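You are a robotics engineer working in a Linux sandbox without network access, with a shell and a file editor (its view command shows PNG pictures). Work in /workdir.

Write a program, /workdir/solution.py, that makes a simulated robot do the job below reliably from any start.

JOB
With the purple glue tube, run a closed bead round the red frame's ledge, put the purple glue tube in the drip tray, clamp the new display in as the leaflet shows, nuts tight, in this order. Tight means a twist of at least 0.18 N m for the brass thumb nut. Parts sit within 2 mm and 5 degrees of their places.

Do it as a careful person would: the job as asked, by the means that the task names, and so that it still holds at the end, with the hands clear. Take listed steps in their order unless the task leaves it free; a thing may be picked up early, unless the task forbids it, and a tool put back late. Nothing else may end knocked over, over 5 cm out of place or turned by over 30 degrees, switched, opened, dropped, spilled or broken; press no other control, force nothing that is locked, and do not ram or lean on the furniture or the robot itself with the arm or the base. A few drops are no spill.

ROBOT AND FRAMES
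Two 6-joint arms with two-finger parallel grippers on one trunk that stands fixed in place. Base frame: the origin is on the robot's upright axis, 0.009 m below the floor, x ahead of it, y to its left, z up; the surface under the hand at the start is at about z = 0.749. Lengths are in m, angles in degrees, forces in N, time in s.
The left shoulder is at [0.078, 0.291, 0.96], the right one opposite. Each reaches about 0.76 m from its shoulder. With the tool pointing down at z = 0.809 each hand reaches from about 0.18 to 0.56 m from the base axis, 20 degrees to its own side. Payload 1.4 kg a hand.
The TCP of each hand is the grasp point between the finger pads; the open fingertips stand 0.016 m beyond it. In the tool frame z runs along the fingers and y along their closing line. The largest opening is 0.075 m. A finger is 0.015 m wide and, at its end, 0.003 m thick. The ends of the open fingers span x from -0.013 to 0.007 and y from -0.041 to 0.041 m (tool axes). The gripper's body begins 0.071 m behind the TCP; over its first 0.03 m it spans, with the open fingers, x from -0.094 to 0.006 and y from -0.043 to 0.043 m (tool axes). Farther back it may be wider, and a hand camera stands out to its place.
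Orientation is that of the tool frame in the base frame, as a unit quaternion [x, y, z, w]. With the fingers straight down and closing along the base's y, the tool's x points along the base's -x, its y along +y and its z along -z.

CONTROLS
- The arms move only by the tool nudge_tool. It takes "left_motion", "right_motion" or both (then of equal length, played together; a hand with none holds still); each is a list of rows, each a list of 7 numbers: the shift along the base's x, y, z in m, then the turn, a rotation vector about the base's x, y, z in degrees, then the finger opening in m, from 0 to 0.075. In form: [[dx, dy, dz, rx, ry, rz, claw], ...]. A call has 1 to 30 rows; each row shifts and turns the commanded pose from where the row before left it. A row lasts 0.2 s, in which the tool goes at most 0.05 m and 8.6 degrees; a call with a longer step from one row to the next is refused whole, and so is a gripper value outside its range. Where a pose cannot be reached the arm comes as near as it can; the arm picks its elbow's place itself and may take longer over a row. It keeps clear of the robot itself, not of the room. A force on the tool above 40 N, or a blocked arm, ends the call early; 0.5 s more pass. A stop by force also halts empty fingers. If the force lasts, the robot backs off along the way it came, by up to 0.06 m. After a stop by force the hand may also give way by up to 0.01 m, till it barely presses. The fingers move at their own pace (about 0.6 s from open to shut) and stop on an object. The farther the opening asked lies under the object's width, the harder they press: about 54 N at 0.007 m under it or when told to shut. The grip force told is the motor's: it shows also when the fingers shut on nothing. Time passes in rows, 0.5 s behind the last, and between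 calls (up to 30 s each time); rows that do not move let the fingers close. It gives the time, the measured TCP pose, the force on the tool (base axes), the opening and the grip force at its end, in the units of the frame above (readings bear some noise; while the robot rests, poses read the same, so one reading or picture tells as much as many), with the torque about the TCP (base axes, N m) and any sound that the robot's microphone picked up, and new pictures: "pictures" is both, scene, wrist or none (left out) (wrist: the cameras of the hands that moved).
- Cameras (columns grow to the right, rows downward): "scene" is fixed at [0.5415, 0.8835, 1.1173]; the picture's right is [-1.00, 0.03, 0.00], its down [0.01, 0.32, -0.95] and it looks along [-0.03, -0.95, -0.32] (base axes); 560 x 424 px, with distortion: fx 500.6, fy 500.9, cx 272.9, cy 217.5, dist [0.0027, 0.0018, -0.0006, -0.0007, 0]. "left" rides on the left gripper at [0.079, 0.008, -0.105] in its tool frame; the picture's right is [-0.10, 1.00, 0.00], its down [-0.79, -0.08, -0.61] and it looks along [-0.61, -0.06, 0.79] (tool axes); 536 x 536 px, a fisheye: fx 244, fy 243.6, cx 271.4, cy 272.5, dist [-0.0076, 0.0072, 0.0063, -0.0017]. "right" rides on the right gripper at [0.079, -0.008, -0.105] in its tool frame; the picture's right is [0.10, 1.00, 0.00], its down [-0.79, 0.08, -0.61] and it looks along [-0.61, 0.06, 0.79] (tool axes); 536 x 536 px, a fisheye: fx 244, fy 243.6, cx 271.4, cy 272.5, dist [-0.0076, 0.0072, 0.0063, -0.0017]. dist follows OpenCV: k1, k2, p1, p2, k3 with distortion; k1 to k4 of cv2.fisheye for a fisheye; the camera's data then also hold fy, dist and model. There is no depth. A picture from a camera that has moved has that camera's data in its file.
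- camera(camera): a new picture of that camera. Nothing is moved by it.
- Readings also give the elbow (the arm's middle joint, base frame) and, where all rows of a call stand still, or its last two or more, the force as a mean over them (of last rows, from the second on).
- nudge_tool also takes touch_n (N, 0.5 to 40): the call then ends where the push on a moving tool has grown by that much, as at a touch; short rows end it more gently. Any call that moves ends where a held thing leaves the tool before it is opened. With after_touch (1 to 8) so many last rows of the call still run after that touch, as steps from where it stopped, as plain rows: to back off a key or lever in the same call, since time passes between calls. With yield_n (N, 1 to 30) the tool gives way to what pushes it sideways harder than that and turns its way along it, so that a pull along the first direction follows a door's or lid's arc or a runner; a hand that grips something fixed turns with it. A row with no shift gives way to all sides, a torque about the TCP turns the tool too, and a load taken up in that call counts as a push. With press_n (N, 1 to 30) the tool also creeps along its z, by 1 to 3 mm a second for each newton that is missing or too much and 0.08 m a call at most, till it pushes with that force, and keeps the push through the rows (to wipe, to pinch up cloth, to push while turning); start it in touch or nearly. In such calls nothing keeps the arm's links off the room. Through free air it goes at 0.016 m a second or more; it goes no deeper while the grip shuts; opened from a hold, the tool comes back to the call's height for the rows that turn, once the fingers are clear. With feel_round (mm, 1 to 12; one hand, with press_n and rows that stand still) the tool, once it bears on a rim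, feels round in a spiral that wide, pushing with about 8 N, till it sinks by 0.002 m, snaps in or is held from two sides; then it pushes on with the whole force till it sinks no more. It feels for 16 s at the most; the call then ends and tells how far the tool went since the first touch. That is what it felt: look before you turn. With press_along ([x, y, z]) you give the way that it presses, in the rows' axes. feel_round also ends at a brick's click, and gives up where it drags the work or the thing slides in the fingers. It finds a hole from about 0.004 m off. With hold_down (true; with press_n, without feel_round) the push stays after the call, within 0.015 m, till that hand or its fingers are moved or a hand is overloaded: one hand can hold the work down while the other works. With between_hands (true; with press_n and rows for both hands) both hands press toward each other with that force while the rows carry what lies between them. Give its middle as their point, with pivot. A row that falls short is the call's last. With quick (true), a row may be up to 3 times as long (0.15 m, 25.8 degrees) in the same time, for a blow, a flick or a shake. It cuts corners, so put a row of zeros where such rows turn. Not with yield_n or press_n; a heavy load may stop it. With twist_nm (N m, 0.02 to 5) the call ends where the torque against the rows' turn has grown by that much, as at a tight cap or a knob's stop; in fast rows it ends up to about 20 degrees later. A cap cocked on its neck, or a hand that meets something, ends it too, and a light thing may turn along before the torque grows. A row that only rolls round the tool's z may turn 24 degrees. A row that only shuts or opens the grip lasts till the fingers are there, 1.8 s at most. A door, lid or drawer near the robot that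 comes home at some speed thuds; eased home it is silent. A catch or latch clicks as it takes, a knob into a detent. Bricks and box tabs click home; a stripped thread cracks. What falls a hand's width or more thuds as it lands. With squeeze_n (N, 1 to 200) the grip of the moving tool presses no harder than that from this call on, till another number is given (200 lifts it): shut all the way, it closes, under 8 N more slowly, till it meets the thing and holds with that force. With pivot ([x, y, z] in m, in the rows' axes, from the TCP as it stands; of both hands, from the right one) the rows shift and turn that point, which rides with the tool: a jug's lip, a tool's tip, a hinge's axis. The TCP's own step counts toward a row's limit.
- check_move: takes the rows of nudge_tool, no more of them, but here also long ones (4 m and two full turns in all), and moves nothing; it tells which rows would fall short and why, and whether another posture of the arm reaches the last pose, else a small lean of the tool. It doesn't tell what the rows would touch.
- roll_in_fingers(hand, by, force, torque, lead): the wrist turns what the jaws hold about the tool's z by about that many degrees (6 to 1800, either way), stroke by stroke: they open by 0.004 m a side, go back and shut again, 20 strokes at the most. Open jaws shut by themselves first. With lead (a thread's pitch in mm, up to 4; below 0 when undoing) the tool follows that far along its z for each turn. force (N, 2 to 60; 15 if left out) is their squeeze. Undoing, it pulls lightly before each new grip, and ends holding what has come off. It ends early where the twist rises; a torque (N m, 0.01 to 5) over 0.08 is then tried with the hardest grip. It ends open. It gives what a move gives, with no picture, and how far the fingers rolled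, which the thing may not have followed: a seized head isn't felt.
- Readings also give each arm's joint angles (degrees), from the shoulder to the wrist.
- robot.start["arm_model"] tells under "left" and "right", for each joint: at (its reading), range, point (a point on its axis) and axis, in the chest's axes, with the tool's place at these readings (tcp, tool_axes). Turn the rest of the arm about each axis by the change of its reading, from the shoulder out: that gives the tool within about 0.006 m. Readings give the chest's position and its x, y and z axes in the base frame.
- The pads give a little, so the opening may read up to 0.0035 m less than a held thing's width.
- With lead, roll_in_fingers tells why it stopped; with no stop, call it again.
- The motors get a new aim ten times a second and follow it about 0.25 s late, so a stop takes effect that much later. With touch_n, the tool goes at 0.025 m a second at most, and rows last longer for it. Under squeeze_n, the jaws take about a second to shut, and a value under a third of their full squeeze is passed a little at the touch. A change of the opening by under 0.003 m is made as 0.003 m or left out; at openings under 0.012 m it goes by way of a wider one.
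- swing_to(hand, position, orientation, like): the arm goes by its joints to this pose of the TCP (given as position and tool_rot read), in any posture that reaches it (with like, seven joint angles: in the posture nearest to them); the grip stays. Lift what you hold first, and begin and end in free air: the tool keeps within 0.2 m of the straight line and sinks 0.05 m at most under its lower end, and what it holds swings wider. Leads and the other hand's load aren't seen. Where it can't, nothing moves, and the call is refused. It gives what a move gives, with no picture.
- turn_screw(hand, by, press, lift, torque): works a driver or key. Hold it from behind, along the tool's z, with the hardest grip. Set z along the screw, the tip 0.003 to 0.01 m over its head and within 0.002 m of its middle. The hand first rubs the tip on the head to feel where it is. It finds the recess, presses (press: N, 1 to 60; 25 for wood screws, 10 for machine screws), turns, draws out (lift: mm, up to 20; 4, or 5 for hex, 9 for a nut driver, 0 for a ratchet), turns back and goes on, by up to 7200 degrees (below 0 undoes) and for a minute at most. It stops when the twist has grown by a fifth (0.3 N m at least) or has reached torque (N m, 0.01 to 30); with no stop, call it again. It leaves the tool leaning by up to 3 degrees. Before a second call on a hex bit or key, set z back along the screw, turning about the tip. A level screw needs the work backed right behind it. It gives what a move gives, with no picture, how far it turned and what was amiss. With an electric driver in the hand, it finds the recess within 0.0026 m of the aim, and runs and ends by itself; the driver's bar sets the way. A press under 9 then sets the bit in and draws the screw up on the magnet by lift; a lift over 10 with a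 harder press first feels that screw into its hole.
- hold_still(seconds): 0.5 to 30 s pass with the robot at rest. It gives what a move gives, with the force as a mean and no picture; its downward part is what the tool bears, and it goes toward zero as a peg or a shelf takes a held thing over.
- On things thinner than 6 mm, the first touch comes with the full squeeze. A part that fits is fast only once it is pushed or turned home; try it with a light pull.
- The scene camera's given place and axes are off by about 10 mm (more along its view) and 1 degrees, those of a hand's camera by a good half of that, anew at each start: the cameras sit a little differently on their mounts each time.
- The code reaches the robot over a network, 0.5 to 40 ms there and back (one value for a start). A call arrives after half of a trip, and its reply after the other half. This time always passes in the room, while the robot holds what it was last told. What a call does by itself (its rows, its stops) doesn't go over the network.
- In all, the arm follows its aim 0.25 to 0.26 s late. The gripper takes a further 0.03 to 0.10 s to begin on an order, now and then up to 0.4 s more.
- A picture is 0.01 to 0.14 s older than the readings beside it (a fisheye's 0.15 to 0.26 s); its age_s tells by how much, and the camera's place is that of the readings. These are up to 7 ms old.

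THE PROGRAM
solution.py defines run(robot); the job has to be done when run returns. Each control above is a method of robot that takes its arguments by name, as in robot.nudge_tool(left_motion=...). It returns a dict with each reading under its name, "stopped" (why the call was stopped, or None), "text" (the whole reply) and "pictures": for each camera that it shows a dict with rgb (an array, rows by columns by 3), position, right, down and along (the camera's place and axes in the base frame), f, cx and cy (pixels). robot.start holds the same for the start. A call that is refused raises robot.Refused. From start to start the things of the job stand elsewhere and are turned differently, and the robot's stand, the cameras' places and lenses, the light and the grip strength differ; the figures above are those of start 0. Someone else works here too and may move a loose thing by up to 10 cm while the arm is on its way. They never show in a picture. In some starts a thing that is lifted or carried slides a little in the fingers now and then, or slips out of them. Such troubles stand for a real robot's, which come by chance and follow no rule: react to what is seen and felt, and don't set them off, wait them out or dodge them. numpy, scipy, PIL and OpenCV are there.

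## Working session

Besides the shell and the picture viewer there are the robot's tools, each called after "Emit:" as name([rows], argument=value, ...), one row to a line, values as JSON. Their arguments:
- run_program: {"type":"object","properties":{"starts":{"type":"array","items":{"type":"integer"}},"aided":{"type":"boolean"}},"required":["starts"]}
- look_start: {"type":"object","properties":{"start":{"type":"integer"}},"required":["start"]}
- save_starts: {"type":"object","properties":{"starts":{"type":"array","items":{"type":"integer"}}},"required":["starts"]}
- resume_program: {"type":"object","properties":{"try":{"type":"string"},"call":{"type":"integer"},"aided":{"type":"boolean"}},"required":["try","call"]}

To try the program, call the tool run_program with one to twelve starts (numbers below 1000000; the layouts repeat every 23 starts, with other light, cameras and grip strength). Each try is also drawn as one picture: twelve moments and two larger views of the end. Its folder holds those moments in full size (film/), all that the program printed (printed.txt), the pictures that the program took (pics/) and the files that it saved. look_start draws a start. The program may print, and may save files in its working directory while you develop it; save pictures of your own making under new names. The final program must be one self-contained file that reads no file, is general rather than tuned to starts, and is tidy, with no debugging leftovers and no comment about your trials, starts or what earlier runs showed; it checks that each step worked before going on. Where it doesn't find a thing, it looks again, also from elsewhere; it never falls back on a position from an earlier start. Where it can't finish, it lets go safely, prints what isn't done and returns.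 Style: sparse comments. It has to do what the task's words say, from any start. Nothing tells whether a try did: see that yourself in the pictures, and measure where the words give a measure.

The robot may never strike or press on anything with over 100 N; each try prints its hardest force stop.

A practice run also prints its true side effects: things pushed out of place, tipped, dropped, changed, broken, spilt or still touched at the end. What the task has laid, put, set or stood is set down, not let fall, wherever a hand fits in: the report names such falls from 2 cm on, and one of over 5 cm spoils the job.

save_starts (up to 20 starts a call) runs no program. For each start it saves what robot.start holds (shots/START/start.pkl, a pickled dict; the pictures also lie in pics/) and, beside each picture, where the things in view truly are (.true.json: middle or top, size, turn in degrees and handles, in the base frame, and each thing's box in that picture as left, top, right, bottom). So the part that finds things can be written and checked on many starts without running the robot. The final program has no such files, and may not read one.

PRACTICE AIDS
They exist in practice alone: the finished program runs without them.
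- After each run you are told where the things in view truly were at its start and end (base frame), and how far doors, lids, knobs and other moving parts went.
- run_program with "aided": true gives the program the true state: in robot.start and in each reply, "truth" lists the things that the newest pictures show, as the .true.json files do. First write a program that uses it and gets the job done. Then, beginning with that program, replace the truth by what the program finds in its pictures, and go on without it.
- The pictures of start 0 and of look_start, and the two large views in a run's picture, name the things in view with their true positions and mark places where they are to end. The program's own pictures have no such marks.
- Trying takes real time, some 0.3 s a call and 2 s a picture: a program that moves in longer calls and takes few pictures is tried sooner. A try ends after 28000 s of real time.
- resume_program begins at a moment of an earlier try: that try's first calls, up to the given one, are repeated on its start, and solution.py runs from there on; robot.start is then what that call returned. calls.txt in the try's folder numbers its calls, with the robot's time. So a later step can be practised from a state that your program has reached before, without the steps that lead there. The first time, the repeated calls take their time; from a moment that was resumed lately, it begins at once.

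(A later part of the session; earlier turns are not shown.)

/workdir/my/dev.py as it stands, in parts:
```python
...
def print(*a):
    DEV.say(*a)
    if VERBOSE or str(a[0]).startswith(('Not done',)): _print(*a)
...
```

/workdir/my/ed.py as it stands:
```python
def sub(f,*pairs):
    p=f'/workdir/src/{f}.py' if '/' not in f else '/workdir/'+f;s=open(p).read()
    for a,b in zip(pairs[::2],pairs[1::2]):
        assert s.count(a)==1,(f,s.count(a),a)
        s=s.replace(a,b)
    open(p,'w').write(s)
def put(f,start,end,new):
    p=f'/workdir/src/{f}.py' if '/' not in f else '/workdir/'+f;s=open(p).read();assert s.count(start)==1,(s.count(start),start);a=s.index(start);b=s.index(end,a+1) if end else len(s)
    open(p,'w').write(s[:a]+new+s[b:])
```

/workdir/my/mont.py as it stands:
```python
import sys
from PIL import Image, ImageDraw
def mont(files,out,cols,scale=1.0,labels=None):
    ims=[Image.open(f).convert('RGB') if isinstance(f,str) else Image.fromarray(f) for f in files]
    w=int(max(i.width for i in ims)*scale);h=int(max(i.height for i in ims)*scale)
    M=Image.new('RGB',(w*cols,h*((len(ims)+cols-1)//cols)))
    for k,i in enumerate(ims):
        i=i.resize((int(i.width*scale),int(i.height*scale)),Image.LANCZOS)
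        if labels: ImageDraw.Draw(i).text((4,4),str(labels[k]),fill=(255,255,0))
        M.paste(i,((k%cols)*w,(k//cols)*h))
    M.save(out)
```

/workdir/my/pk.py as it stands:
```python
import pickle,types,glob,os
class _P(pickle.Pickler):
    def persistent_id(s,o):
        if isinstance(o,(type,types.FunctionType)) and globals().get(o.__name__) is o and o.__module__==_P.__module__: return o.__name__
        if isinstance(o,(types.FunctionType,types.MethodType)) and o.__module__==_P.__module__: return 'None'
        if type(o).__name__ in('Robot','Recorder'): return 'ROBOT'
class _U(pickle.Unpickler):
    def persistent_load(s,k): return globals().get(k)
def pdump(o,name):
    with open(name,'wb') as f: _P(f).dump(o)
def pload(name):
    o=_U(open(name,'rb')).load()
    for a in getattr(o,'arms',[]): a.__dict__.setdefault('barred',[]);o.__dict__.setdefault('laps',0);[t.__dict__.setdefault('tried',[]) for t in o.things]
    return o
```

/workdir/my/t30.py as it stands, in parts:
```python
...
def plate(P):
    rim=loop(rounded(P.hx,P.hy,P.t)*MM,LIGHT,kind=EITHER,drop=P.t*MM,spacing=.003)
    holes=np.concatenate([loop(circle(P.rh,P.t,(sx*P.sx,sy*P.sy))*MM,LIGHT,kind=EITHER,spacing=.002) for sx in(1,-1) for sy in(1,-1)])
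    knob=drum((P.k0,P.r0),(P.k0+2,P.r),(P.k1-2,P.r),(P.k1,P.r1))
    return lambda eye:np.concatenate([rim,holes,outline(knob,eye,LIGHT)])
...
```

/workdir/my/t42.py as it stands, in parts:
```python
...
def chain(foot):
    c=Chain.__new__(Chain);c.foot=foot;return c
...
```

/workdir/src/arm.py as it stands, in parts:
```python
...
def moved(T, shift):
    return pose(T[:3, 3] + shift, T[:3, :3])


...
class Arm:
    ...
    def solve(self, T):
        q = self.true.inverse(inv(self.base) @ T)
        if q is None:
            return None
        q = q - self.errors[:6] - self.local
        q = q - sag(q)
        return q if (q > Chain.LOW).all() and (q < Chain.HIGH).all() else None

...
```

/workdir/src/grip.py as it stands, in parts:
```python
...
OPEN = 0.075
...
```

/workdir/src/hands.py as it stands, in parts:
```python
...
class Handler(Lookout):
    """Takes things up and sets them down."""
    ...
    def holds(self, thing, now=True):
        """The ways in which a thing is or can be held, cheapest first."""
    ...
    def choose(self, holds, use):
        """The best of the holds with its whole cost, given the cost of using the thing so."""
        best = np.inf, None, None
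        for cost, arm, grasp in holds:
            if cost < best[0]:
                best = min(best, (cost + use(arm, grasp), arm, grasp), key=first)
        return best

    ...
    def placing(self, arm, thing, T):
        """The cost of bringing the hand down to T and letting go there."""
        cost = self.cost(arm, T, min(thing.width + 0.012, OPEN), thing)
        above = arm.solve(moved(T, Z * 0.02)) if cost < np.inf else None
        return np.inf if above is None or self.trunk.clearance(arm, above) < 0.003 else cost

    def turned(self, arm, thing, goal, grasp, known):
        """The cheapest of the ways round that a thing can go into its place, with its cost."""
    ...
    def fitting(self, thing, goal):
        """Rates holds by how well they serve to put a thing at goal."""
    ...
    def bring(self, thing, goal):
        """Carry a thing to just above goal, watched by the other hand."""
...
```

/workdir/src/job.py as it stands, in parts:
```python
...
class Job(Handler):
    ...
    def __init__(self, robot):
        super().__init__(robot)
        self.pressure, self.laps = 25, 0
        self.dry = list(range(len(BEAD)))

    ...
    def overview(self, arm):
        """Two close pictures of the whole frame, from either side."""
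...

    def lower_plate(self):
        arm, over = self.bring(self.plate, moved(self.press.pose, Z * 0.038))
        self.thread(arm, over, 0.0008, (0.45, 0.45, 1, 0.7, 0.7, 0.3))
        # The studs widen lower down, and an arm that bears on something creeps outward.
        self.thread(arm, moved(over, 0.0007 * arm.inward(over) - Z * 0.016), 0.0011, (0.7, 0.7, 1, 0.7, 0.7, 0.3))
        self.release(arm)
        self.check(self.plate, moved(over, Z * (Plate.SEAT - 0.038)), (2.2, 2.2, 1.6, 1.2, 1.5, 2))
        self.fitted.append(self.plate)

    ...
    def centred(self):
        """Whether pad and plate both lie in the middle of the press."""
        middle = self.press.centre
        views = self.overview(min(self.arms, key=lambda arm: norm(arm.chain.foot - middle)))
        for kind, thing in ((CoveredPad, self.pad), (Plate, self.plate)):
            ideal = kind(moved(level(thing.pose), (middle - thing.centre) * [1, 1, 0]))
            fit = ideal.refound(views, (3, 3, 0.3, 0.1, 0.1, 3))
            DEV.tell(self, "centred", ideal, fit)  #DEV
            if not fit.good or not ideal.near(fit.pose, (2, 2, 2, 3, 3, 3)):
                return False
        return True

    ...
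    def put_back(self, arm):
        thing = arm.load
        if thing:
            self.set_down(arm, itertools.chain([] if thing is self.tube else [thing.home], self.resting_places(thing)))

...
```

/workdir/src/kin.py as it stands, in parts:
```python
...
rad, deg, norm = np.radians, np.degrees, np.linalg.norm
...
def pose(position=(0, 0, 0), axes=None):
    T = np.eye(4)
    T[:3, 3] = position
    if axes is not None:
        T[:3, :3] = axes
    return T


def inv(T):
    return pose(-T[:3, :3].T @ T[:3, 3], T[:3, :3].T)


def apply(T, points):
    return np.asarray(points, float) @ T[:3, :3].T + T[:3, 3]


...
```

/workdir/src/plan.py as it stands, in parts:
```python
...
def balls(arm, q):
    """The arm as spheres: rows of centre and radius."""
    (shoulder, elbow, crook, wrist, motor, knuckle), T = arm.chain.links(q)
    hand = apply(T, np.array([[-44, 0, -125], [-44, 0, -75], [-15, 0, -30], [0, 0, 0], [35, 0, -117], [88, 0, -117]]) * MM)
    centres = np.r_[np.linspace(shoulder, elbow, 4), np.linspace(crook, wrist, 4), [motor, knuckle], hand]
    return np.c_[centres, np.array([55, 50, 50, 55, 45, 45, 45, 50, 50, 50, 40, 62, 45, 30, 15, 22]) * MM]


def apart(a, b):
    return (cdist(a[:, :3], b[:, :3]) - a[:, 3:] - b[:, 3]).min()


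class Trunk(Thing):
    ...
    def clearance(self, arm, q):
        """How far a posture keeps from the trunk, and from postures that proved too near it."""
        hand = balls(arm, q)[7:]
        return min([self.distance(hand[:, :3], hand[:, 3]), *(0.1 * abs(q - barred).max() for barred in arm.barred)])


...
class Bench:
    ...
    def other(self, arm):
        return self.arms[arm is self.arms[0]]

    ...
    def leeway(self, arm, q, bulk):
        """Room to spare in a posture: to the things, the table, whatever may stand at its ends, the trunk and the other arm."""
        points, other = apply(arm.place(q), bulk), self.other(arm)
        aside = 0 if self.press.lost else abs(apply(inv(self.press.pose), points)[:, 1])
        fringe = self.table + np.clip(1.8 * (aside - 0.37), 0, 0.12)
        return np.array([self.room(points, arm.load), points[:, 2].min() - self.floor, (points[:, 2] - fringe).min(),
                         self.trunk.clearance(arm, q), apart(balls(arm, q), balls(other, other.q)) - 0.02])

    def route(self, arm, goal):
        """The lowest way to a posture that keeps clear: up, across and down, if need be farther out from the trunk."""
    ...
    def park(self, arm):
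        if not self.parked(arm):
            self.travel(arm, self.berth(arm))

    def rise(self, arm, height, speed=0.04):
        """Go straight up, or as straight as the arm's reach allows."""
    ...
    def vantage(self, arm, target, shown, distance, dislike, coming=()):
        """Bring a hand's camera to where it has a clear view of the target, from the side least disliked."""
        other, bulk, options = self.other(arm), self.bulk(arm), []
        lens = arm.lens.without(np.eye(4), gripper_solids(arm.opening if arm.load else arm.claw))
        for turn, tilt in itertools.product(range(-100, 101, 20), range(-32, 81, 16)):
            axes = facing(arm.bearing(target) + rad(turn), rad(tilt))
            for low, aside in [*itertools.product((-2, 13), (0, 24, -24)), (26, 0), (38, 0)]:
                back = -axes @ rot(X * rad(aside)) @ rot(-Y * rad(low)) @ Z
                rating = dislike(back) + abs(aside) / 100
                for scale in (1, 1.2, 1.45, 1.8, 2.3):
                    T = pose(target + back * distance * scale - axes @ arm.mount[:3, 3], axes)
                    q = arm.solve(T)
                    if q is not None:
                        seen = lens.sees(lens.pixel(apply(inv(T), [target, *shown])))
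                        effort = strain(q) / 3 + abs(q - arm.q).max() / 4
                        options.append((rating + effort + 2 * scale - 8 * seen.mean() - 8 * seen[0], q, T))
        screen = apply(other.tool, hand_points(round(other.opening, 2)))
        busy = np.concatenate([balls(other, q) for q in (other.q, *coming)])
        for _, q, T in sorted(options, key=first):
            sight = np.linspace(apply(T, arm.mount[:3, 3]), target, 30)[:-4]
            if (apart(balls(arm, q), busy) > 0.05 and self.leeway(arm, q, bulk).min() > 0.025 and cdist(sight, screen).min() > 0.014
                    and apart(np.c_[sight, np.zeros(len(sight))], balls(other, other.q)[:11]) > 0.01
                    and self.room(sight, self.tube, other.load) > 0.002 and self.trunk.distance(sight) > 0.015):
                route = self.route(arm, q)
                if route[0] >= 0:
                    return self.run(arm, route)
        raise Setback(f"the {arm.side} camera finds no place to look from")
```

```bash
cd /workdir && cat src/arm.py && cat src/press.py | head -120; ls runs | tail -30; cat runs/079_start213/printed.txt; cat runs/079_start207/printed.txt
```

```text
# ----------------------------------------------------------------- one arm

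DOWN = np.diag([-1.0, 1, -1])
JOINTS = np.arange(6)


class Setback(Exception):
    """A step did not work out and may be tried again."""


def facing(azimuth, tilt=0.0, lean=0.0):
    """Tool axes: fingers down, tipped outward by tilt and sideways by lean, seen along azimuth."""
    return rot(Z * azimuth) @ rot(X * lean) @ rot(-Y * tilt) @ DOWN


def moved(T, shift):
    return pose(T[:3, 3] + shift, T[:3, :3])


def gap(A, B, point=(0, 0, 0)):
    """Shift of a point that rides along, and turn, that lead from pose A to pose B."""
    return np.r_[apply(B, point) - apply(A, point), rotvec(B @ inv(A))]


def between(A, B, share):
    step = gap(A, B) * share
    return pose(A[:3, 3] + step[:3], rot(step[3:]) @ A[:3, :3])


def line(A, B, stride):
    step = gap(A, B)
    count = max(1, math.ceil(max(norm(step[:3]) / stride, norm(step[3:]) / rad(5))))
    return [between(A, B, (k + 1) / count) for k in range(count)]


class Friction:
    """Running estimate of each joint's dead band: its middle, its half width and the kick that just moves it."""

    USUAL = rad([[0, -0.15, -0.2, -0.05, 0, 0], [0.6, 1.15, 0.9, 0.9, 0.7, 0.5], [0.5, 1.3, 0.9, 0.4, 0.5, 0.4]])
    DOUBT = rad([[0.15, 0.3, 0.35, 0.45, 0.2, 0.2], [0.1, 0.25, 0.2, 0.1, 0.1, 0.08], [0.2, 0.5, 0.4, 0.2, 0.15, 0.15]])
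    JITTER = rad([0.2, 0.25, 0.25, 0.27, 0.2, 0.2])
    REST = rad([0.35, 0.7, 0.5, 0.5, 0.35, 0.3])
    YIELD = np.array([0.45, 0.65, 0.58, 0.45, 0.42, 0.36])
    PASSED = 0.65
    # A kick would fling the arm across the free play of its first joint.
    KICKED = JOINTS > 0

    def __init__(self):
        self.state = self.USUAL.copy()
        self.wide = np.einsum("kj,kl->jkl", self.DOUBT ** 2, np.eye(3))
        self.cover = self.wide.copy()
        self.burden = np.zeros(6)

    @property
    def middle(self):
        return self.state[0] + self.burden

    def forget(self, share):
        share = min(share, 1)
        self.cover += share * (self.wide - self.cover)
        self.state[1:] += 0.4 * share * (self.USUAL - self.state)[1:]

    def learn(self, slopes, surprise, used, noise):
        H = np.array(slopes).T
        spread = np.einsum("jkl,jl->jk", self.cover, H)
        gain = spread / ((spread * H).sum(1) + noise ** 2)[:, None] * used[:, None]
        self.state += gain.T * np.clip(surprise, -rad(1.2), rad(1.2))
        self.cover -= np.einsum("jk,jl->jkl", gain, spread)
        self.forget(0.02)

    def lead(self, change):
        return self.middle + self.state[1] * np.clip(change / rad(0.12), -1, 1)

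    def held(self, lag, went, wanted, rough=1.0):
        way = np.sign(np.where(abs(went) > rad(0.1), went, wanted))
        surprise = lag - self.middle - way * self.state[1]
        stuck = (abs(went) <= rad(0.1)) & (surprise * way > 0)
        self.learn([way * way, way, 0 * way], surprise + stuck * way * self.JITTER / 2,
                   stuck | (abs(went) > rad(0.1)), self.JITTER * rough)

    def kick(self, change):
        way = np.sign(change) * self.KICKED
        rest = np.where(self.KICKED, self.middle + way * self.REST, change + self.lead(change))
        return rest, way * np.clip(self.state[2] + abs(change) / self.YIELD, 0, rad(4))

    def kicked(self, went, wanted):
        way = np.sign(wanted)
        surprise = (wanted - went) * way / self.YIELD + (went * way < rad(0.03)) * self.JITTER / 2
        self.learn([way / self.PASSED, 0 * way, way * way], surprise, way != 0, self.JITTER * 1.3)


def sighting(view, fit, shift=0.0, turn=0.0):
    """A landmark's pose in the camera's frame, with the matrix that whitens its errors."""
    seen = inv(view.pose) @ fit.pose
    lever = np.eye(6)
    lever[:3, 3:] = np.cross(np.eye(3), inv(seen)[:3, 3])
    cover = 2 * fit.cover + lever * np.repeat([shift, turn], 3) ** 2 @ lever.T
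    return view.q, seen, np.linalg.inv(np.linalg.cholesky(cover))


def sag(q):
    lift, fore, hand = np.cumsum(q[1:4])
    fore, level = math.cos(fore - 0.24), math.cos(hand)
    return rad([0, 0.22 * math.sin(lift) + 0.14 * fore + 0.04 * level, 0.43 * fore + 0.12 * level,
                0.73 * level, -0.62 * math.sin(q[4]) * math.sin(hand), 0])


class Arm:
    """Commands one soft arm in joint space and keeps track of where its tool truly is."""

    PLAY = rad(0.16)
    STIFFNESS = np.array([80, 80, 80, 40, 10, 10])
    # Joint offsets, shift and tilt of the foot, length of the upper arm.
    USUAL = np.r_[np.zeros(10), rad(-0.95), 0]
    DOUBT = np.r_[rad([2, 0.3, 0.4, 3.5, 1.5, 3]), 0.025, 0.025, 0.02, rad([0.3, 0.3]), 0.002]

    def __init__(self, robot, side):
        start = robot.start
        self.robot, self.side = robot, side
        self.chain, self.true = Chain(side, start), Chain(side, start)
        self.adjust(self.USUAL)
        self.local = np.zeros(6)
        self.q = self.chain.joints(start)
        self.log = []  #DEV
        self.claw = OPEN
        self.load = None
        self.friction = Friction()
        self.note(start)
        self.aim, self.calls = self.read, 0
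        self.sightings, self.barred = [], []
        self.lens = View(start["pictures"][side])
        self.mount = self.lens.pose = find_mount(self.lens, side, self.read, self.opening)

    def note(self, reply):
        self.reply = reply
        self.opening = reply[self.side + "_opening"]
        self.read = pose(reply[self.side + "_position"], Rotation.from_quat(reply[self.side + "_tool_rot"]).as_matrix())
        q = self.chain.joints(reply)
        weight = np.repeat([7.0, 0.9], 3)
        J = self.jacobian(q) * weight[:, None]
        q = q + np.linalg.solve(J.T @ J + np.eye(6), J.T @ (weight * gap(self.chain.forward(q), self.read)))
        self.play = q[0] - self.PLAY, q[0] + self.PLAY
        q[0] = np.clip(self.q[0], *self.play)
        self.q = q
        self.friction.burden = J[2] / weight[2] / self.STIFFNESS * (self.load.weight if self.load else 0)

    def jacobian(self, q, point=(0, 0, 0)):
        T = self.chain.forward(q)
        return np.stack([gap(T, self.chain.forward(q + 1e-5 * d), point) / 1e-5 for d in np.eye(6)], 1)

    def adjust(self, errors):
        self.errors = errors
        self.true.UPPER = Chain.UPPER + errors[11]
        self.base = pose(self.chain.foot + errors[6:9], rot([*errors[9:11], 0])) @ pose(-self.chain.foot)

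    def place(self, q):
        return self.base @ self.true.forward(q + self.errors[:6] + self.local + sag(q))

    @property
    def tool(self):
        return self.place(self.q)

    def solve(self, T):
        q = self.true.inverse(inv(self.base) @ T)
        if q is None:
            return None
        q = q - self.errors[:6] - self.local
        q = q - sag(q)
        return q if (q > Chain.LOW).all() and (q < Chain.HIGH).all() else None

    def reach(self, T):
        q = self.solve(T)
        if q is None:
            raise Setback(f"the {self.side} arm does not reach there")
        return q

    def bearing(self, point):
        x, y = (point - self.chain.foot)[:2]
        return math.atan2(y, x)

    def misfit(self, sighting, mark, change=0):
        q, seen, whiten = sighting
        return whiten @ gap(np.eye(4), inv(mark) @ self.place(q + change) @ self.mount @ seen)

    def calibrate(self, mark):
        """Fit the arm's errors to all sightings of a landmark."""
        def residuals(x):
            self.adjust(self.USUAL + x * self.DOUBT)
            return np.concatenate([x, *(self.misfit(sighting, mark) for sighting in self.sightings)])

        self.local = np.zeros(6)
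        residuals(least_squares(residuals, (self.errors - self.USUAL) / self.DOUBT, loss="soft_l1", f_scale=3).x)

    def pin(self, sighting, mark):
        """Take up what is left of the arm's error in this posture."""
        def residuals(change):
            return np.r_[self.misfit(sighting, mark, change), (self.local + change) / rad(0.25)]

        change = least_squares(residuals, np.zeros(6), x_scale=0.01).x
        slack = (JOINTS == 0) * (np.clip(self.q[0] + change[0], *self.play) - self.q[0])
        self.q, self.local = self.q + slack, self.local + change - slack

    def send(self, path, **options):
        for row in range(0, len(path), 30):
            rows = []
            for q in path[row:row + 30]:
                T = self.chain.forward(q)
                step = gap(self.aim, T)
                rows.append([*step[:3].tolist(), *deg(step[3:]).tolist(), float(self.claw)])
                self.aim = T
            try:
                reply = self.robot.nudge_tool(**{self.side + "_motion": rows}, **options)
            except self.robot.Refused as why:
                reply = dict(self.reply, stopped=str(why))
            self.note(reply)
            self.calls += 1
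            self.log.append((np.array(path[row:row + 30]), self.claw, {k: v for k, v in reply.items() if k.startswith(self.side) or k == "clock"}, self.q))  #DEV
            [print("   >>", x) for x in reply["text"].split("\n") if "joints allow" not in x and "so far" not in x and (":" not in x[:24] or "reach" in x or not x.startswith(("clock", "left", "right", "chest")))]  #DEV
            short = reply["stopped"] or "out of reach" in reply["text"]
            if "robot's body" in reply["text"]:
                self.barred.append(self.q)
            try:
                self.feel_load()
            finally:
                if short:
                    self.rejoin()
            if short:
                raise Setback(f"a move of the {self.side} arm was cut short ({reply['stopped'] or 'out of reach'})")

    def feel_load(self):
        thing = self.load
        if thing:
            thing.pose = self.tool @ thing.hold
            if self.opening < thing.width - 0.009 or "left the tool" in str(self.reply["stopped"]):
                self.load, thing.lost = None, True
                raise Setback(f"the {thing.name} slipped out of the fingers")

    def rejoin(self):
        """Make the commanded pose known again: it is lost in a move that is cut short, and drifts from call to call."""
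        self.aim, self.calls = self.read, 0
        self.friction.state[0] = Friction.USUAL[0]
        with contextlib.suppress(self.robot.Refused):
            self.note(self.robot.swing_to(hand=self.side, position=self.reply[self.side + "_position"],
                                          orientation=self.reply[self.side + "_tool_rot"],
                                          like=self.reply[self.side + "_joint angles"]))

    def aimed(self):
        q = self.chain.inverse(self.aim)
        return self.q if q is None else q

    def steps(self, a, b, speed=1.0):
        poses = [self.chain.forward(a + (b - a) * t) for t in np.linspace(0, 1, 9)]
        gaps = np.array([gap(A, B) for A, B in zip(poses, poses[1:])])
        count = math.ceil(8 * max(norm(gaps[:, :3], axis=1).max() / 0.04, norm(gaps[:, 3:], axis=1).max() / rad(8)) / speed + 1e-6)
        return [a + (b - a) * (k + 1) / count for k in range(count)]

    def follow(self, commands, speed=1.0, rest=1, **options):
        path = [self.aimed()]
        for q in commands:
            path += self.steps(path[-1], q, speed)
        self.send(path[1:] + path[-1:] * rest, **options)

    def trace(self, path, free=True, **options):
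        """Run through joint positions, each command led by the friction band."""
        before = self.q
        changes = np.diff([before, *path], axis=0)
        far = abs(changes).sum(0).max()
        options.setdefault("rest", 1 if far < rad(4) else 3)
        self.follow([q + self.friction.lead(change * min(len(path), 3)) for q, change in zip(path, changes)], **options)
        self.friction.forget(far / rad(60))
        if free:
            went = self.q - before if len(path) == 1 else changes[-1]
            self.friction.held(self.aimed() - self.q, went, changes[-1], 1 if far < rad(4) else 1.6)

    def catch_up(self, q):
        """Lift the tool the rest of the way where friction has left it short of a posture."""
        for _ in range(3):
            if self.place(q)[2, 3] - self.tool[2, 3] > 0.006:
                self.follow([np.clip(self.aimed() + q - self.q, Chain.LOW - 0.04, Chain.HIGH + 0.04)])

    def glide(self, T, speed=0.04, **options):
        self.trace([self.reach(P) for P in line(self.tool, T, 0.2 * speed)], **options)

    def grip(self, opening, rows=4, **options):
        self.claw = opening
        self.follow([self.q + self.friction.middle], rest=rows - 1, **options)

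    def clasp(self, opening, force, enough=0.0):
        for _ in range(8):
            before = self.opening
            self.grip(opening, 4, squeeze_n=force)
            if before - self.opening < 0.0005 or self.opening < enough:
                return

    def pulse(self, change, free=True):
        before = self.q
        rest, kick = self.friction.kick(change)
        self.follow([before + rest, before + rest + kick, before + rest], 1.2)
        went, kicked = self.q - before, Friction.KICKED
        if abs(went - change).max() > rad(1.4):
            self.friction = Friction()
            self.rejoin()
        elif free:
            self.friction.kicked(went, change * kicked)
            self.friction.held(self.aimed() - self.q, went * ~kicked, change * ~kicked, 0.6)
        self.log[-1] += (change, self.friction.state.copy())  #DEV

    def twist(self, point):
        """The torque on the tool about the upright through a point."""
        return (self.reply[self.side + "_moment"] + np.cross(self.tool[:3, 3] - point, self.reply[self.side + "_contact_force"]))[2]

    def inward(self, T):
        return unit((self.chain.foot - T[:3, 3]) * [1, 1, 0])

    def miss(self, T, point, within):
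        """How far the tool is off T, in units of the tolerances (mm and degrees)."""
        return gap(self.tool, T, point) / metric(within)

    def settle(self, T, point=(0, 0, 0), within=(1, 1, 1, 1.5, 1.5, 1.5), tries=12, free=True):
        """Kick the joints over their friction in small pulses till the tool is at T."""
        scatter = rad([0.09, 0.13, 0.14, 0.13, 0.07, 0.07])
        offs = []  #DEV
        for left in range(tries, -1, -1):
            error = self.miss(T, point, within)
            offs.append(norm(gap(self.tool, T, point)[:3]) / MM); offs[-1] > min(offs) + 4 and DEV.say("STRAY", self.side, len(self.log), np.array(offs))  #DEV
            if norm(error.reshape(2, 3), axis=1).max() < 1:
                return True
            if not left:
                return False
            J = self.jacobian(self.q, point) / metric(within)[:, None]
            plans = []
            for mask in range(1, 64):
                used = (mask >> JOINTS) & 1 > 0
                change = np.zeros(6)
                change[used] = np.linalg.lstsq(J[:, used], error, rcond=None)[0]
                plans.append((norm(error - J @ change) ** 2 + 0.3 * norm(J * scatter * used) ** 2, change))
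            change = min(plans, key=first)[1]
            self.pulse(change * min(1, rad(0.9) / abs(change).max()), free)

    def ease(self, T, point=(0, 0, 0), within=(1, 1, 1, 1.5, 1.5, 1.5), stride=0.004, free=True):
        for P in line(self.tool, T, stride)[:-1]:
            self.settle(P, point, np.multiply(within, 1.5), 3, free)
        return self.settle(T, point, within, 12 if free else 4, free)

    def look(self):
        for _ in range(4):
            before = self.q
            self.note(self.robot.hold_still(seconds=0.5))
            if abs(self.q - before).max() < rad(0.1):
                break
        self.feel_load()
        reply = self.robot.camera(camera=self.side)
        view = View(reply["pictures"][self.side])
        view.q, view.pose = self.q, self.tool @ self.mount
        self.truth = reply.get("truth"); DEV.shots += 1  #DEV
        self.log.append(("look", self.q, self.opening, view.pose, DEV.shots, self.truth, self.load and self.load.pose))  #DEV
        return view.without(self.tool, gripper_solids(self.opening))


# --------------------------------------------------------------- the press

LEDGE_Z = 0.00593
TABLE_Z = -0.012
STUDS = np.array([[x, y, 0.035] for x, y in ((0.05, 0.066), (-0.05, -0.066), (0.05, -0.066), (-0.05, 0.066))])
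PIN = np.r_[circle(2.95, -32, count=16), circle(2.95, -1, count=16), circle(2.1, 0, count=16)] * MM


def patch(xs, ys):
    return box(xs, ys, [LEDGE_Z / MM])[[3, 1, 0, 2]] * MM


BASE_EDGES = np.concatenate([
    loop(rounded(65.63, 111.45) * MM, np.array([-0.5, 0.65, -0.5]), drop=0.0009, spacing=0.0035),
    strand(np.array([[8.74, 87.74, 0], [0, 98.04, 0], [-8.74, 87.74, 0]]) * MM, None, -RED, spacing=0.0026)])
RIM = loop(rounded(35.07, 77.89, 6.83, 7.94) * MM, RED, kind=RIDGE, spacing=0.0035)
FRAME_EDGES = np.concatenate([
    RIM,
    loop(patch((-28.84, 28.8), (-56.83, -9.15)), LIGHT, spacing=0.0026),
    strand(patch((14.14, 27.55), (-70.21, -57.34))[[1, 2, 3, 0]], None, LIGHT, spacing=0.003),
    strand(patch((-28.5, -10.58), (3.6, 31.47))[[2, 3, 0, 1]], None, LIGHT, spacing=0.0026)])
PRESS_EDGES = np.concatenate([BASE_EDGES, FRAME_EDGES])


def stud_edges(eye, stud):
    shank, tip = (outline(PIN + stud, eye, LIGHT, kind=EITHER, spacing=spacing) for spacing in (0.002, 0.0006))
    return np.concatenate([shank[shank["at"][:, 2] > 0.005], tip[tip["at"][:, 2] > 0.025]])
073_start1039
073_start1040
073_start1052
073_start1055
073_start1056
073_start1062
073_start1077
073_start1091
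073_start1093
074_start1002
074_start1056
075_start1002
076_start1002
077_start1002
077_start1021
078_start1002
078_start1021
079_start207
079_start208
079_start209
079_start210
079_start211
079_start212
079_start213
079_start214
079_start215
079_start216
079_start217
079_start218
080_start213
Setback: the press plate does not come to rest over its place.
Setback: the press plate does not come to rest over its place.
Setback: the left camera finds no place to look from.
Setback: the left camera finds no place to look from.
Setback: the left camera finds no place to look from.
Setback: the left camera finds no place to look from.
Setback: the left camera finds no place to look from.
Setback: the left camera finds no place to look from.
Setback: the left camera finds no place to look from.
Setback: the left camera finds no place to look from.
Setback: the left camera finds no place to look from.
Setback: the left camera finds no place to look from.
Not done: the press plate over the studs; thumb nut 1 onto its stud; thumb nut 1 down to the plate; thumb nut 2 onto its stud; thumb nut 2 down to the plate; thumb nut 3 onto its stud; thumb nut 3 down to the plate; thumb nut 4 onto its stud; thumb nut 4 down to the plate; the thumb nuts tight; pad and plate in their places at the end.
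Setback: the thumb nut slipped out of the fingers.
Setback: the fingers missed the thumb nut.
Setback: the left arm does not reach there.
Setback: the left arm does not reach there.
Setback: the fingers missed the thumb nut.
Setback: the thumb nut slipped out of the fingers.
Setback: the thumb nut is not in sight.
Setback: no hand can get at the thumb nut.
Setback: no hand can get at the thumb nut.
Setback: no hand can get at the thumb nut.
Setback: no hand can get at the thumb nut.
Setback: the thumb nut is not in sight.
Setback: no hand can get at the thumb nut.
Not done: thumb nut 3 onto its stud; thumb nut 3 down to the plate; thumb nut 4 onto its stud; thumb nut 4 down to the plate; the thumb nuts tight; pad and plate in their places at the end.
```

```bash
cd /workdir && time python my/v1.py; grep -n "choose press plate\|bring cost" runs/080_start213/*.txt | head; ls runs/080_start213; grep -h "choose press plate" runs/0[6-7]*/printed.txt | head -70; cat my/mk.sh; cat src/dev.py 2>/dev/null | head -90
```

```text
[-22. -46.  61.  38. -39.  47.] [ 53.  49. -31.  69.   1. -75.] [0.04 0.17 0.18 0.03 0.04]
   -0.2 [0.35 0.24 1.02] trunk 206 route -18
   1.7 [0.56 0.27 0.91] trunk 243 route -73
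   2.1 [0.56 0.27 0.91] trunk 243 route -100
2225 apart lee screen balls room trunk {'111111': 3, 'n': 3, '111101': 7, '011111': 1, '101111': 3}
   -11.9 [0.19 0.29 0.95] trunk 68 route 12
   -11.8 [0.09 0.14 0.97] trunk 56 route 3
   -11.5 [0.09 0.17 0.95] trunk 49 route 12
   -11.4 [0.1  0.17 0.96] trunk 51 route 13
   -11.2 [0.19 0.37 1.04] trunk 88 route 13
   -11.1 [0.18 0.38 1.02] trunk 82 route 13
1564 apart lee screen balls room trunk {'111111': 44, 'n': 6, '011111': 5, '101111': 32, '110111': 5}
runs/080_start213/detail.txt:78:[46] bring cost 0.8 [-44.  52. -12.  52.   1.  47.]
runs/080_start213/detail.txt:107:[57] bring cost 0.8 [-46.  56. -19.  58.   5.  45.]
runs/080_start213/detail.txt:127:[67] choose press plate right cost 0.4 q [  4.  42.   3.  40.   7. -30.] tilt 7 b 0.0 u 0.0 s 0
runs/080_start213/detail.txt:135:[70] bring cost 0.0 [ 54.  50. -22.  57.   0. -75.]
calls.txt
detail.txt
end.pkl
film
film.png
pics
printed.txt
s0.pkl
s1.pkl
s2.pkl
s3.pkl
s4.pkl
s5.pkl
solution.py
#!/bin/bash
# usage: mk.sh "FROM='031_start21/s0';SKIP=();LAST=99;VERBOSE=1"
cd /workdir; (cat src/{kin,cam,fit,grip,arm,press,tube,parts,scan,things,plan,look,hands,job}.py my/pk.py my/dev.py; echo "FROM=None;SKIP=();LAST=99;VERBOSE=0"; echo "$1") > solution.py
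real	0m10.127s
user	0m10.254s
sys	0m0.068s
```

```bash
cd /workdir && cp -r src old/src_079 && cat > my/e1.py <<'EOF'
import sys; sys.path.insert(0,'my')
from ed import *
sub('job','''        middle = self.press.centre
        views = self.overview(min(self.arms, key=lambda arm: norm(arm.chain.foot - middle)))
''','''        middle = self.press.centre
        arm = min(self.arms, key=lambda arm: norm(arm.chain.foot - middle))
        self.park(self.other(arm))
        views = self.overview(arm)
''',
'''        self.pressure, self.laps = 25, 0
''','''        self.pressure, self.laps, self.fumbles = 25, 0, 0
''',
'''    def lower_plate(self):
        arm, over = self.bring(self.plate, moved(self.press.pose, Z * 0.038))
''','''    def regrip(self, thing):
        """Set a thing down, to take it up in another way."""
        self.rise(thing.hand, 0.04)
        self.put_back(thing.hand)
        thing.tried.append(thing.pose @ inv(thing.hold))

    def lower_plate(self):
        self.fumbles = self.fumbles + 1 if self.plate.in_hand else 0
        if self.fumbles % 4 == 3:
            self.regrip(self.plate)
        arm, over = self.bring(self.plate, moved(self.press.pose, Z * 0.038))
''')
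sub('plan','''        for _, q, T in sorted(options, key=first):
''','''        for slack, (_, q, T) in itertools.product((0, 0.01), sorted(options, key=first)):
''','''            if (apart(balls(arm, q), busy) > 0.05 and self.leeway(arm, q, bulk).min() > 0.025 and cdist(sight, screen).min() > 0.014
                    and apart(np.c_[sight, np.zeros(len(sight))], balls(other, other.q)[:11]) > 0.01
''','''            if (apart(balls(arm, q), busy) > 0.05 - slack and self.leeway(arm, q, bulk).min() > 0.025 - slack
                    and cdist(sight, screen).min() > 0.014 and apart(np.c_[sight, np.zeros(len(sight))], balls(other, other.q)[:11]) > 0.01
''','''                if route[0] >= 0:
''','''                if route[0] >= -slack:
''')
sub('hands','''        return np.inf if above is None or self.trunk.clearance(arm, above) < 0.003 else cost
''','''        if thing is self.plate:
            # Through the plate, the press shows best at a slant from the robot's side.
            cost += 20 * max(0, 0.11 + self.press.pose[:3, 0] @ T[:3, :3] @ arm.mount[:3, 3])
        return np.inf if above is None or self.trunk.clearance(arm, above) < 0.003 else cost
''')
EOF
python my/e1.py && cat > my/v2.py <<'EOF'
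import sys,glob; sys.path.insert(0,'my')
from com import *
new=Handler.placing
def old(self, arm, thing, T):
    cost = self.cost(arm, T, min(thing.width + 0.012, OPEN), thing)
    above = arm.solve(moved(T, Z * 0.02)) if cost < np.inf else None
    return np.inf if above is None or self.trunk.clearance(arm, above) < 0.003 else cost
done=set()
for f in sorted(glob.glob('runs/*/s5.pkl'))[::-1]:
    n=int(f.split('start')[1].split('/')[0])
    if n%23 in done or n%23%2!=int(sys.argv[1]): continue
    try:
        job=pload(f);p=job.plate;out=[]
        for a in job.arms: a.barred=[]
        job.trunk=Trunk(np.eye(4))
        if p.lost: continue
        goal=moved(job.press.pose,Z*.038);holds=job.holds(p)
        for fn in (old,new):
            Handler.placing=fn
            c,arm,g=job.choose(holds,job.fitting(p,goal));G=job.turned(arm,p,goal,g,{})[1]
            eye=apply(inv(job.press.pose)@G@g,arm.mount[:3,3])
            out.append('%s c%4.1f tilt%3.0f pick%4.1f put%4.1f az%4.0f d%4.0f'%(arm.side[0],c,deg(math.acos(-g[2,2])),job.cost(arm,p.pose@g,p.gape),old(job,arm,p,G@g),deg(math.atan2(abs(eye[1]),eye[0])),norm(eye[:2])*1000))
        print('%2d %4d'%(n%23,n),' | '.join(out),flush=True);done.add(n%23)
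    except Exception as e: print(f,repr(e)[:80])
EOF
time (python my/v2.py 0 > /tmp/a0 & python my/v2.py 1 > /tmp/a1; wait); sort -n /tmp/a0 /tmp/a1
```

```text
 0  138 l c 1.0 tilt 30 pick 0.7 put 0.0 az 131 d 119 | l c 1.2 tilt 35 pick 0.6 put 0.0 az 161 d 123
runs/054_start123/s5.pkl ValueError('matmul: Input operand 1 does not have enough dimensions (has 0, gufu
runs/063_start169/s5.pkl ValueError('matmul: Input operand 1 does not have enough dimensions (has 0, gufu
 1  139 r c 0.5 tilt 15 pick 0.6 put 0.0 az 155 d 116 | r c 0.5 tilt 15 pick 0.6 put 0.0 az 175 d 116
 2  117 r c 1.1 tilt 30 pick 0.8 put 0.0 az 162 d 125 | r c 1.1 tilt 30 pick 0.8 put 0.0 az 162 d 125
 3  164 r c 3.1 tilt 55 pick 1.4 put 0.3 az  87 d 152 | r c 4.8 tilt 55 pick 2.7 put 1.3 az 163 d 152
 4 1062 r c 0.8 tilt 25 pick 0.6 put 0.0 az 145 d 123 | r c 0.8 tilt 25 pick 0.6 put 0.0 az 165 d 123
 5 1040 r c 1.9 tilt 45 pick 0.9 put 0.0 az 127 d 130 | r c 2.1 tilt 50 pick 0.7 put 0.0 az 147 d 132
 6  213 r c 0.4 tilt  0 pick 0.6 put 0.0 az  52 d  74 | r c 0.8 tilt 20 pick 0.6 put 0.0 az 172 d 107
 7  145 r c 0.6 tilt 20 pick 0.6 put 0.0 az  90 d 112 | r c 0.8 tilt 25 pick 0.6 put 0.0 az 170 d 119
 9 1021 r c 0.4 tilt  0 pick 0.6 put 0.0 az 121 d  81 | r c 0.6 tilt 15 pick 0.6 put 0.0 az 179 d 107
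10 1091 r c 1.1 tilt 30 pick 0.6 put 0.2 az 147 d 133 | r c 1.1 tilt 30 pick 0.6 put 0.2 az 147 d 133
11 1000 r c 1.1 tilt 35 pick 0.6 put 0.0 az 146 d 125 | r c 1.2 tilt 35 pick 0.6 put 0.1 az 156 d 125
12 1093 r c 1.7 tilt 45 pick 0.6 put 0.0 az  77 d 149 | r c 1.7 tilt 45 pick 0.6 put 0.1 az 173 d 149
13 1002 r c 0.5 tilt 15 pick 0.6 put 0.1 az 116 d 110 | r c 0.6 tilt 20 pick 0.6 put 0.0 az 166 d 117
14  152 r c 0.4 tilt  0 pick 0.6 put 0.0 az 116 d  83 | r c 0.6 tilt 15 pick 0.6 put 0.0 az 177 d 110
15  153 r c 2.0 tilt 50 pick 0.7 put 0.0 az  68 d 130 | r c 2.9 tilt 55 pick 1.1 put 0.1 az 142 d 130
16  177 r c 0.4 tilt  0 pick 0.6 put 0.0 az 144 d  74 | r c 0.7 tilt 20 pick 0.6 put 0.0 az 177 d 110
17 1052 r c 0.6 tilt 20 pick 0.6 put 0.0 az 164 d 112 | r c 0.6 tilt 20 pick 0.6 put 0.0 az 174 d 112
18  179 r c 0.9 tilt 30 pick 0.6 put 0.0 az  76 d 122 | r c 1.1 tilt 30 pick 0.7 put 0.0 az 154 d 122
19 1077 r c 1.7 tilt 45 pick 0.6 put 0.1 az  96 d 125 | r c 1.9 tilt 45 pick 0.9 put 0.0 az 166 d 125
20 1055 r c 0.9 tilt 30 pick 0.6 put 0.0 az 165 d 139 | r c 0.9 tilt 30 pick 0.6 put 0.0 az 165 d 139
21 1056 r c 0.6 tilt 15 pick 0.7 put 0.0 az  85 d 115 | r c 0.7 tilt 20 pick 0.6 put 0.0 az 155 d 123
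22  183 r c 0.6 tilt 20 pick 0.6 put 0.0 az 127 d 104 | r c 0.8 tilt 25 pick 0.6 put 0.0 az 177 d 111
real	0m4.514s
user	0m8.375s
sys	0m0.216s
```

```bash
cd /workdir && sed -i 's/cost += 20 \* max(0, 0.11 + self/cost += 12 * max(0, 0.11 + self/' src/hands.py && (python my/v2.py 0 > /tmp/a0 & python my/v2.py 1 > /tmp/a1; wait); sort -n /tmp/a0 /tmp/a1 | cut -c1-8,57- | grep tilt; cat my/dev.py
```

```text
 0  138 l c 1.2 tilt 35 pick 0.6 put 0.0 az 161 d 123
 1  139 r c 0.5 tilt 15 pick 0.6 put 0.0 az 175 d 116
 2  117 r c 1.1 tilt 30 pick 0.8 put 0.0 az 162 d 125
 3  164 r c 4.5 tilt 55 pick 1.4 put 0.3 az  87 d 152
 4 1062 r c 0.8 tilt 25 pick 0.6 put 0.0 az 165 d 123
 5 1040 r c 2.1 tilt 50 pick 0.7 put 0.0 az 147 d 132
 6  213 r c 0.7 tilt 15 pick 0.6 put 0.0 az 172 d  99
 7  145 r c 0.8 tilt 25 pick 0.6 put 0.0 az 160 d 119
 9 1021 r c 0.6 tilt 15 pick 0.6 put 0.0 az 179 d 107
10 1091 r c 1.1 tilt 30 pick 0.6 put 0.2 az 147 d 133
11 1000 r c 1.2 tilt 35 pick 0.6 put 0.1 az 156 d 125
12 1093 r c 1.7 tilt 45 pick 0.6 put 0.1 az 173 d 149
13 1002 r c 0.6 tilt 20 pick 0.6 put 0.0 az 166 d 117
14  152 r c 0.5 tilt 15 pick 0.6 put 0.0 az 177 d 110
15  153 r c 2.8 tilt 55 pick 1.1 put 0.1 az 142 d 130
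16  177 r c 0.6 tilt 15 pick 0.6 put 0.0 az 177 d 102
17 1052 r c 0.6 tilt 20 pick 0.6 put 0.0 az 174 d 112
18  179 r c 1.1 tilt 30 pick 0.7 put 0.0 az 154 d 122
19 1077 r c 1.9 tilt 45 pick 0.9 put 0.0 az 166 d 125
20 1055 r c 0.9 tilt 30 pick 0.6 put 0.0 az 165 d 139
21 1056 r c 0.7 tilt 20 pick 0.6 put 0.0 az 155 d 123
22  183 r c 0.8 tilt 20 pick 0.6 put 0.1 az 167 d 104
import time,sys,os
START=int((os.getcwd().split('start')+['-1'])[1])
np.set_printoptions(precision=1,suppress=True,linewidth=170)
class DEV:
    shots=0;tries=3;job=None;f=None
    @staticmethod
    def say(*a):
        if DEV.f is None: DEV.f=open('detail.txt','w')
        _print(f'[{DEV.shots}]',*a,file=DEV.f,flush=True)
    @staticmethod
    def tell(job,what,thing,fit,ref=None):
        ref=thing.pose if ref is None else ref
        rel=gap(np.eye(4),inv(job.press.pose)@fit.pose)/metric(np.ones(6))
        DEV.say(what,thing.name,fit.count,f'{fit.support:.2f}',fit.good,'d',gap(ref,fit.pose)/metric(np.ones(6)),'at',rel,'col',np.round(np.percentile(getattr(thing,'shares',[]),[25,50])*100) if len(getattr(thing,'shares',[])) else '',DEV.err(job,thing,fit.pose))
    @staticmethod
    def err(job,thing,T):
        key={'glue tube':('purple',.0765),'display':('new display',.0015),'rubber pad':('rubber',.004),'press plate':('clear',.0172),'thumb nut':('nut',.007),'drip tray':('drip tray',.009)}.get(thing.name)
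        a=max(job.arms,key=lambda a:a.reply['clock']);tr=getattr(a,'truth',None) or []
        if not key or getattr(job,'true',None) is None: return ''
        p=apply(inv(job.press.pose)@T,Z*key[1])
        c=[apply(inv(job.true),t['centre']) for t in tr if key[0] in t['name'] and 'centre' in t]
        return 'ERR '+str(min((p-x for x in c),key=norm)*1000) if c else ''
_print=print
def print(*a):
    DEV.say(*a)
    if VERBOSE or str(a[0]).startswith(('Not done',)): _print(*a)
def rebuild(job,robot,k):
    for a in job.arms: a.note(robot.start);a.claw=OPEN;a.load=None;a.local=a.local*0;a.rejoin()
    P=job.press.pose;job.k=k
    if k>5: job.pad.pose=moved(P,Z*.0078);job.pad.hand=job.arms[0];job.fitted=[job.display,job.pad]
    if k>6: job.plate.home=job.plate.pose;job.plate.pose=moved(P,Z*.0157);job.plate.hand=job.arms[1];job.fitted.append(job.plate)
    free=[apply(P@inv(job.true),t['centre']) for c in('scene','left','right') for t in robot.camera(camera=c)['truth'] if 'nut' in t['name']]
    for j in range(max(0,(k-7)//2)):
        n=max((n for n in job.nuts if n.stud is None),key=lambda n:min(norm(p-n.centre) for p in free))
        n.stud=j;n.home=n.pose;n.pose=P@pose(STUDS[j]-Z*.0105);n.hand=job.arms[0];n.drags=(.08,);job.fitted.append(n)
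def run(robot):
    if FROM:
        job=pload(f'/workdir/runs/{FROM}.pkl');DEV.shots=job.shots
        for a in job.arms: a.robot=robot
    else:
        job=Job(robot);job.k=0
        if globals().get('SHORT'): job.dry=[0,1,30,31]
        if 'truth' in robot.start:
            f=[t for t in robot.start['truth'] if t['name']=='red frame'][0];job.true=pose(np.array(f['centre'])-[0,0,.004],rot(Z*rad(f['yaw']+180)))
    if 'REBUILD' in globals(): rebuild(job,robot,REBUILD)
    line_=[]
    if START in globals().get('DROP',{}):
        dose=Job.dose;job.dry=list(range(DROP[START]-1,DROP[START]+8));done=[]
        def drop(self,arm,station,yaw):
            if station==DROP[START] and not done:
                done.append(1);arm.load=None;arm.grip(.04,4);self.tube.lost=True;raise Setback('test drop')
            dose(self,arm,station,yaw)
        Job.dose=drop;globals()['LAST']=3
    if globals().get('SHORT'): Job.gaps=lambda *a:[]
    try:
        if 'EXP' in globals(): return EXP(job)
        for k,(name,step) in enumerate(job.steps()):
            if k<job.k or k in SKIP: continue
            if k>LAST: break
            ok=job.attempt(step);t=max(a.reply['clock'] for a in job.arms)
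            line_.append(f'{k}:{t:.1f}');DEV.say('== step',k,name,ok,t,'cpu',round(time.process_time()))
            if not ok: print('Not done:',name);break
            job.k=k+1;job.shots=DEV.shots;pdump(job,f's{k}.pkl')
        if LAST==99: job.withdraw()
    except Exception as e:
        import traceback;DEV.say(traceback.format_exc());_print('CRASH',repr(e)[:80])
    finally:
        job.shots=DEV.shots;pdump(job,'end.pkl');_print(' '.join(line_),'pics',DEV.shots,'cpu',round(time.process_time()))
```

```bash
cd /workdir && my/mk.sh "SHORT=1;LAST=6
_thread=Job.thread;_n=[]
def thread(self,arm,over,stride,within):
    _thread(self,arm,over,stride,within)
    if START==1056 and not _n:
        _n.append(1);self.fumbles=2;raise Setback('test')
Job.thread=thread" && python -c "import ast;ast.parse(open('solution.py').read())"
```

```text
(no output)
```

Emit:
run_program(starts=[213,1056], aided=true)

```text
start 213: the program ran to its end; ended at 628 s after 435 calls; force stops 0; side effects: none; picture: runs/081_start213/film.png
truly, at the start (base frame, m): purple glue tube middle [0.545, 0.046, 0.828], turned 1.0 degrees; red frame middle [0.386, 0.044, 0.754], turned -179.0 degrees; drip top [0.548, 0.248, 0.743], turned -88.0 degrees; new display middle [0.305, 0.302, 0.752], turned -176.0 degrees; rubber press pad middle [0.409, 0.309, 0.756], turned -86.0 degrees; clear press plate middle [0.455, -0.274, 0.764], turned -3.0 degrees; brass thumb nut middle [0.555, -0.069, 0.746], turned -13.0 degrees; brass thumb nut middle [0.294, -0.002, 0.746], turned 131.0 degrees; brass thumb nut middle [0.437, -0.092, 0.752], turned 39.0 degrees; brass thumb nut middle [0.337, -0.341, 0.746], turned 2.0 degrees; teal mister middle [0.428, -0.42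, 0.793], turned -89.0 degrees; yellow lens brush middle [0.421, -0.501, 0.791], turned -89.0 degrees; cleaning caddy middle [0.311, -0.503, 0.756], turned -89.0 degrees; display rest middle [0.355, 0.305, 0.745], turned -86.0 degrees; orange squeegee middle [0.432, -0.575, 0.77], turned -69.0 degrees; blue swab tube middle [0.528, -0.403, 0.78], turned -89.0 degrees
truly, at the end (base frame, m): purple glue tube middle [0.549, 0.242, 0.754], turned 13.0 degrees; red frame middle [0.386, 0.044, 0.754], turned -178.0 degrees; drip top [0.548, 0.248, 0.743], turned -88.0 degrees; new display middle [0.385, 0.045, 0.757], turned -179.0 degrees; rubber press pad middle [0.386, 0.044, 0.762], turned -88.0 degrees; clear press plate middle [0.386, 0.044, 0.783], turned 92.0 degrees; brass thumb nut middle [0.555, -0.069, 0.746], turned -13.0 degrees; brass thumb nut middle [0.294, -0.002, 0.746], turned 131.0 degrees; brass thumb nut middle [0.437, -0.092, 0.752], turned 39.0 degrees; brass thumb nut middle [0.337, -0.341, 0.746], turned 2.0 degrees; glue stand middle [0.545, 0.046, 0.77], turned -89.0 degrees; yellow lens brush middle [0.421, -0.501, 0.791], turned -89.0 degrees; teal mister middle [0.428, -0.42, 0.793], turned -89.0 degrees; cleaning caddy middle [0.311, -0.503, 0.756], turned -89.0 degrees; clamp rest middle [0.379, -0.182, 0.745], turned -86.0 degrees; orange squeegee middle [0.432, -0.575, 0.77], turned -69.0 degrees
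0:84.8 1:84.8 2:247.1 3:282.6 4:390.4 5:455.1 6:628.2 pics 95 cpu 62

start 1056: the program ran to its end; ended at 817 s after 559 calls; force stops 0; side effects: none; picture: runs/081_start1056/film.png
truly, at the start (base frame, m): purple glue tube middle [0.571, -0.009, 0.828], turned -19.0 degrees; red frame middle [0.411, 0.047, 0.754], turned -179.0 degrees; drip top [0.555, 0.175, 0.742], turned -73.0 degrees; new display middle [0.298, 0.295, 0.752], turned 179.0 degrees; rubber press pad middle [0.403, 0.293, 0.755], turned -91.0 degrees; clear press plate middle [0.541, -0.16, 0.769], turned 13.0 degrees; brass thumb nut middle [0.346, -0.326, 0.745], turned 74.0 degrees; brass thumb nut middle [0.286, -0.042, 0.745], turned 67.0 degrees; brass thumb nut middle [0.272, -0.234, 0.745], turned 43.0 degrees; brass thumb nut middle [0.314, 0.129, 0.745], turned 165.0 degrees; clamp rest middle [0.443, -0.187, 0.745], turned -93.0 degrees; display rest middle [0.348, 0.294, 0.745], turned -91.0 degrees; drip tray middle [0.555, 0.175, 0.747], turned -73.0 degrees; glue stand middle [0.571, -0.009, 0.769], turned -109.0 degrees; teal mister middle [0.448, -0.417, 0.793], turned -89.0 degrees; blue swab tube middle [0.548, -0.401, 0.779], turned -89.0 degrees
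truly, at the end (base frame, m): purple glue tube middle [0.553, 0.168, 0.753], turned 4.0 degrees; red frame middle [0.411, 0.047, 0.754], turned -179.0 degrees; drip top [0.555, 0.175, 0.742], turned -73.0 degrees; new display middle [0.411, 0.048, 0.756], turned -179.0 degrees; rubber press pad middle [0.411, 0.047, 0.762], turned 91.0 degrees; clear press plate middle [0.411, 0.047, 0.783], turned 91.0 degrees; brass thumb nut middle [0.346, -0.326, 0.745], turned 74.0 degrees; brass thumb nut middle [0.286, -0.042, 0.745], turned 67.0 degrees; brass thumb nut middle [0.272, -0.234, 0.745], turned 43.0 degrees; brass thumb nut middle [0.314, 0.129, 0.745], turned 165.0 degrees; yellow lens brush middle [0.439, -0.497, 0.791], turned -89.0 degrees; cleaning caddy middle [0.329, -0.499, 0.755], turned -89.0 degrees; teal mister middle [0.448, -0.417, 0.793], turned -89.0 degrees; display rest middle [0.348, 0.294, 0.745], turned -91.0 degrees; orange squeegee middle [0.45, -0.572, 0.769], turned -69.0 degrees; clamp rest middle [0.443, -0.187, 0.745], turned -93.0 degrees
0:90.0 1:90.0 2:262.0 3:301.1 4:380.8 5:517.1 6:817.3 pics 110 cpu 66
```

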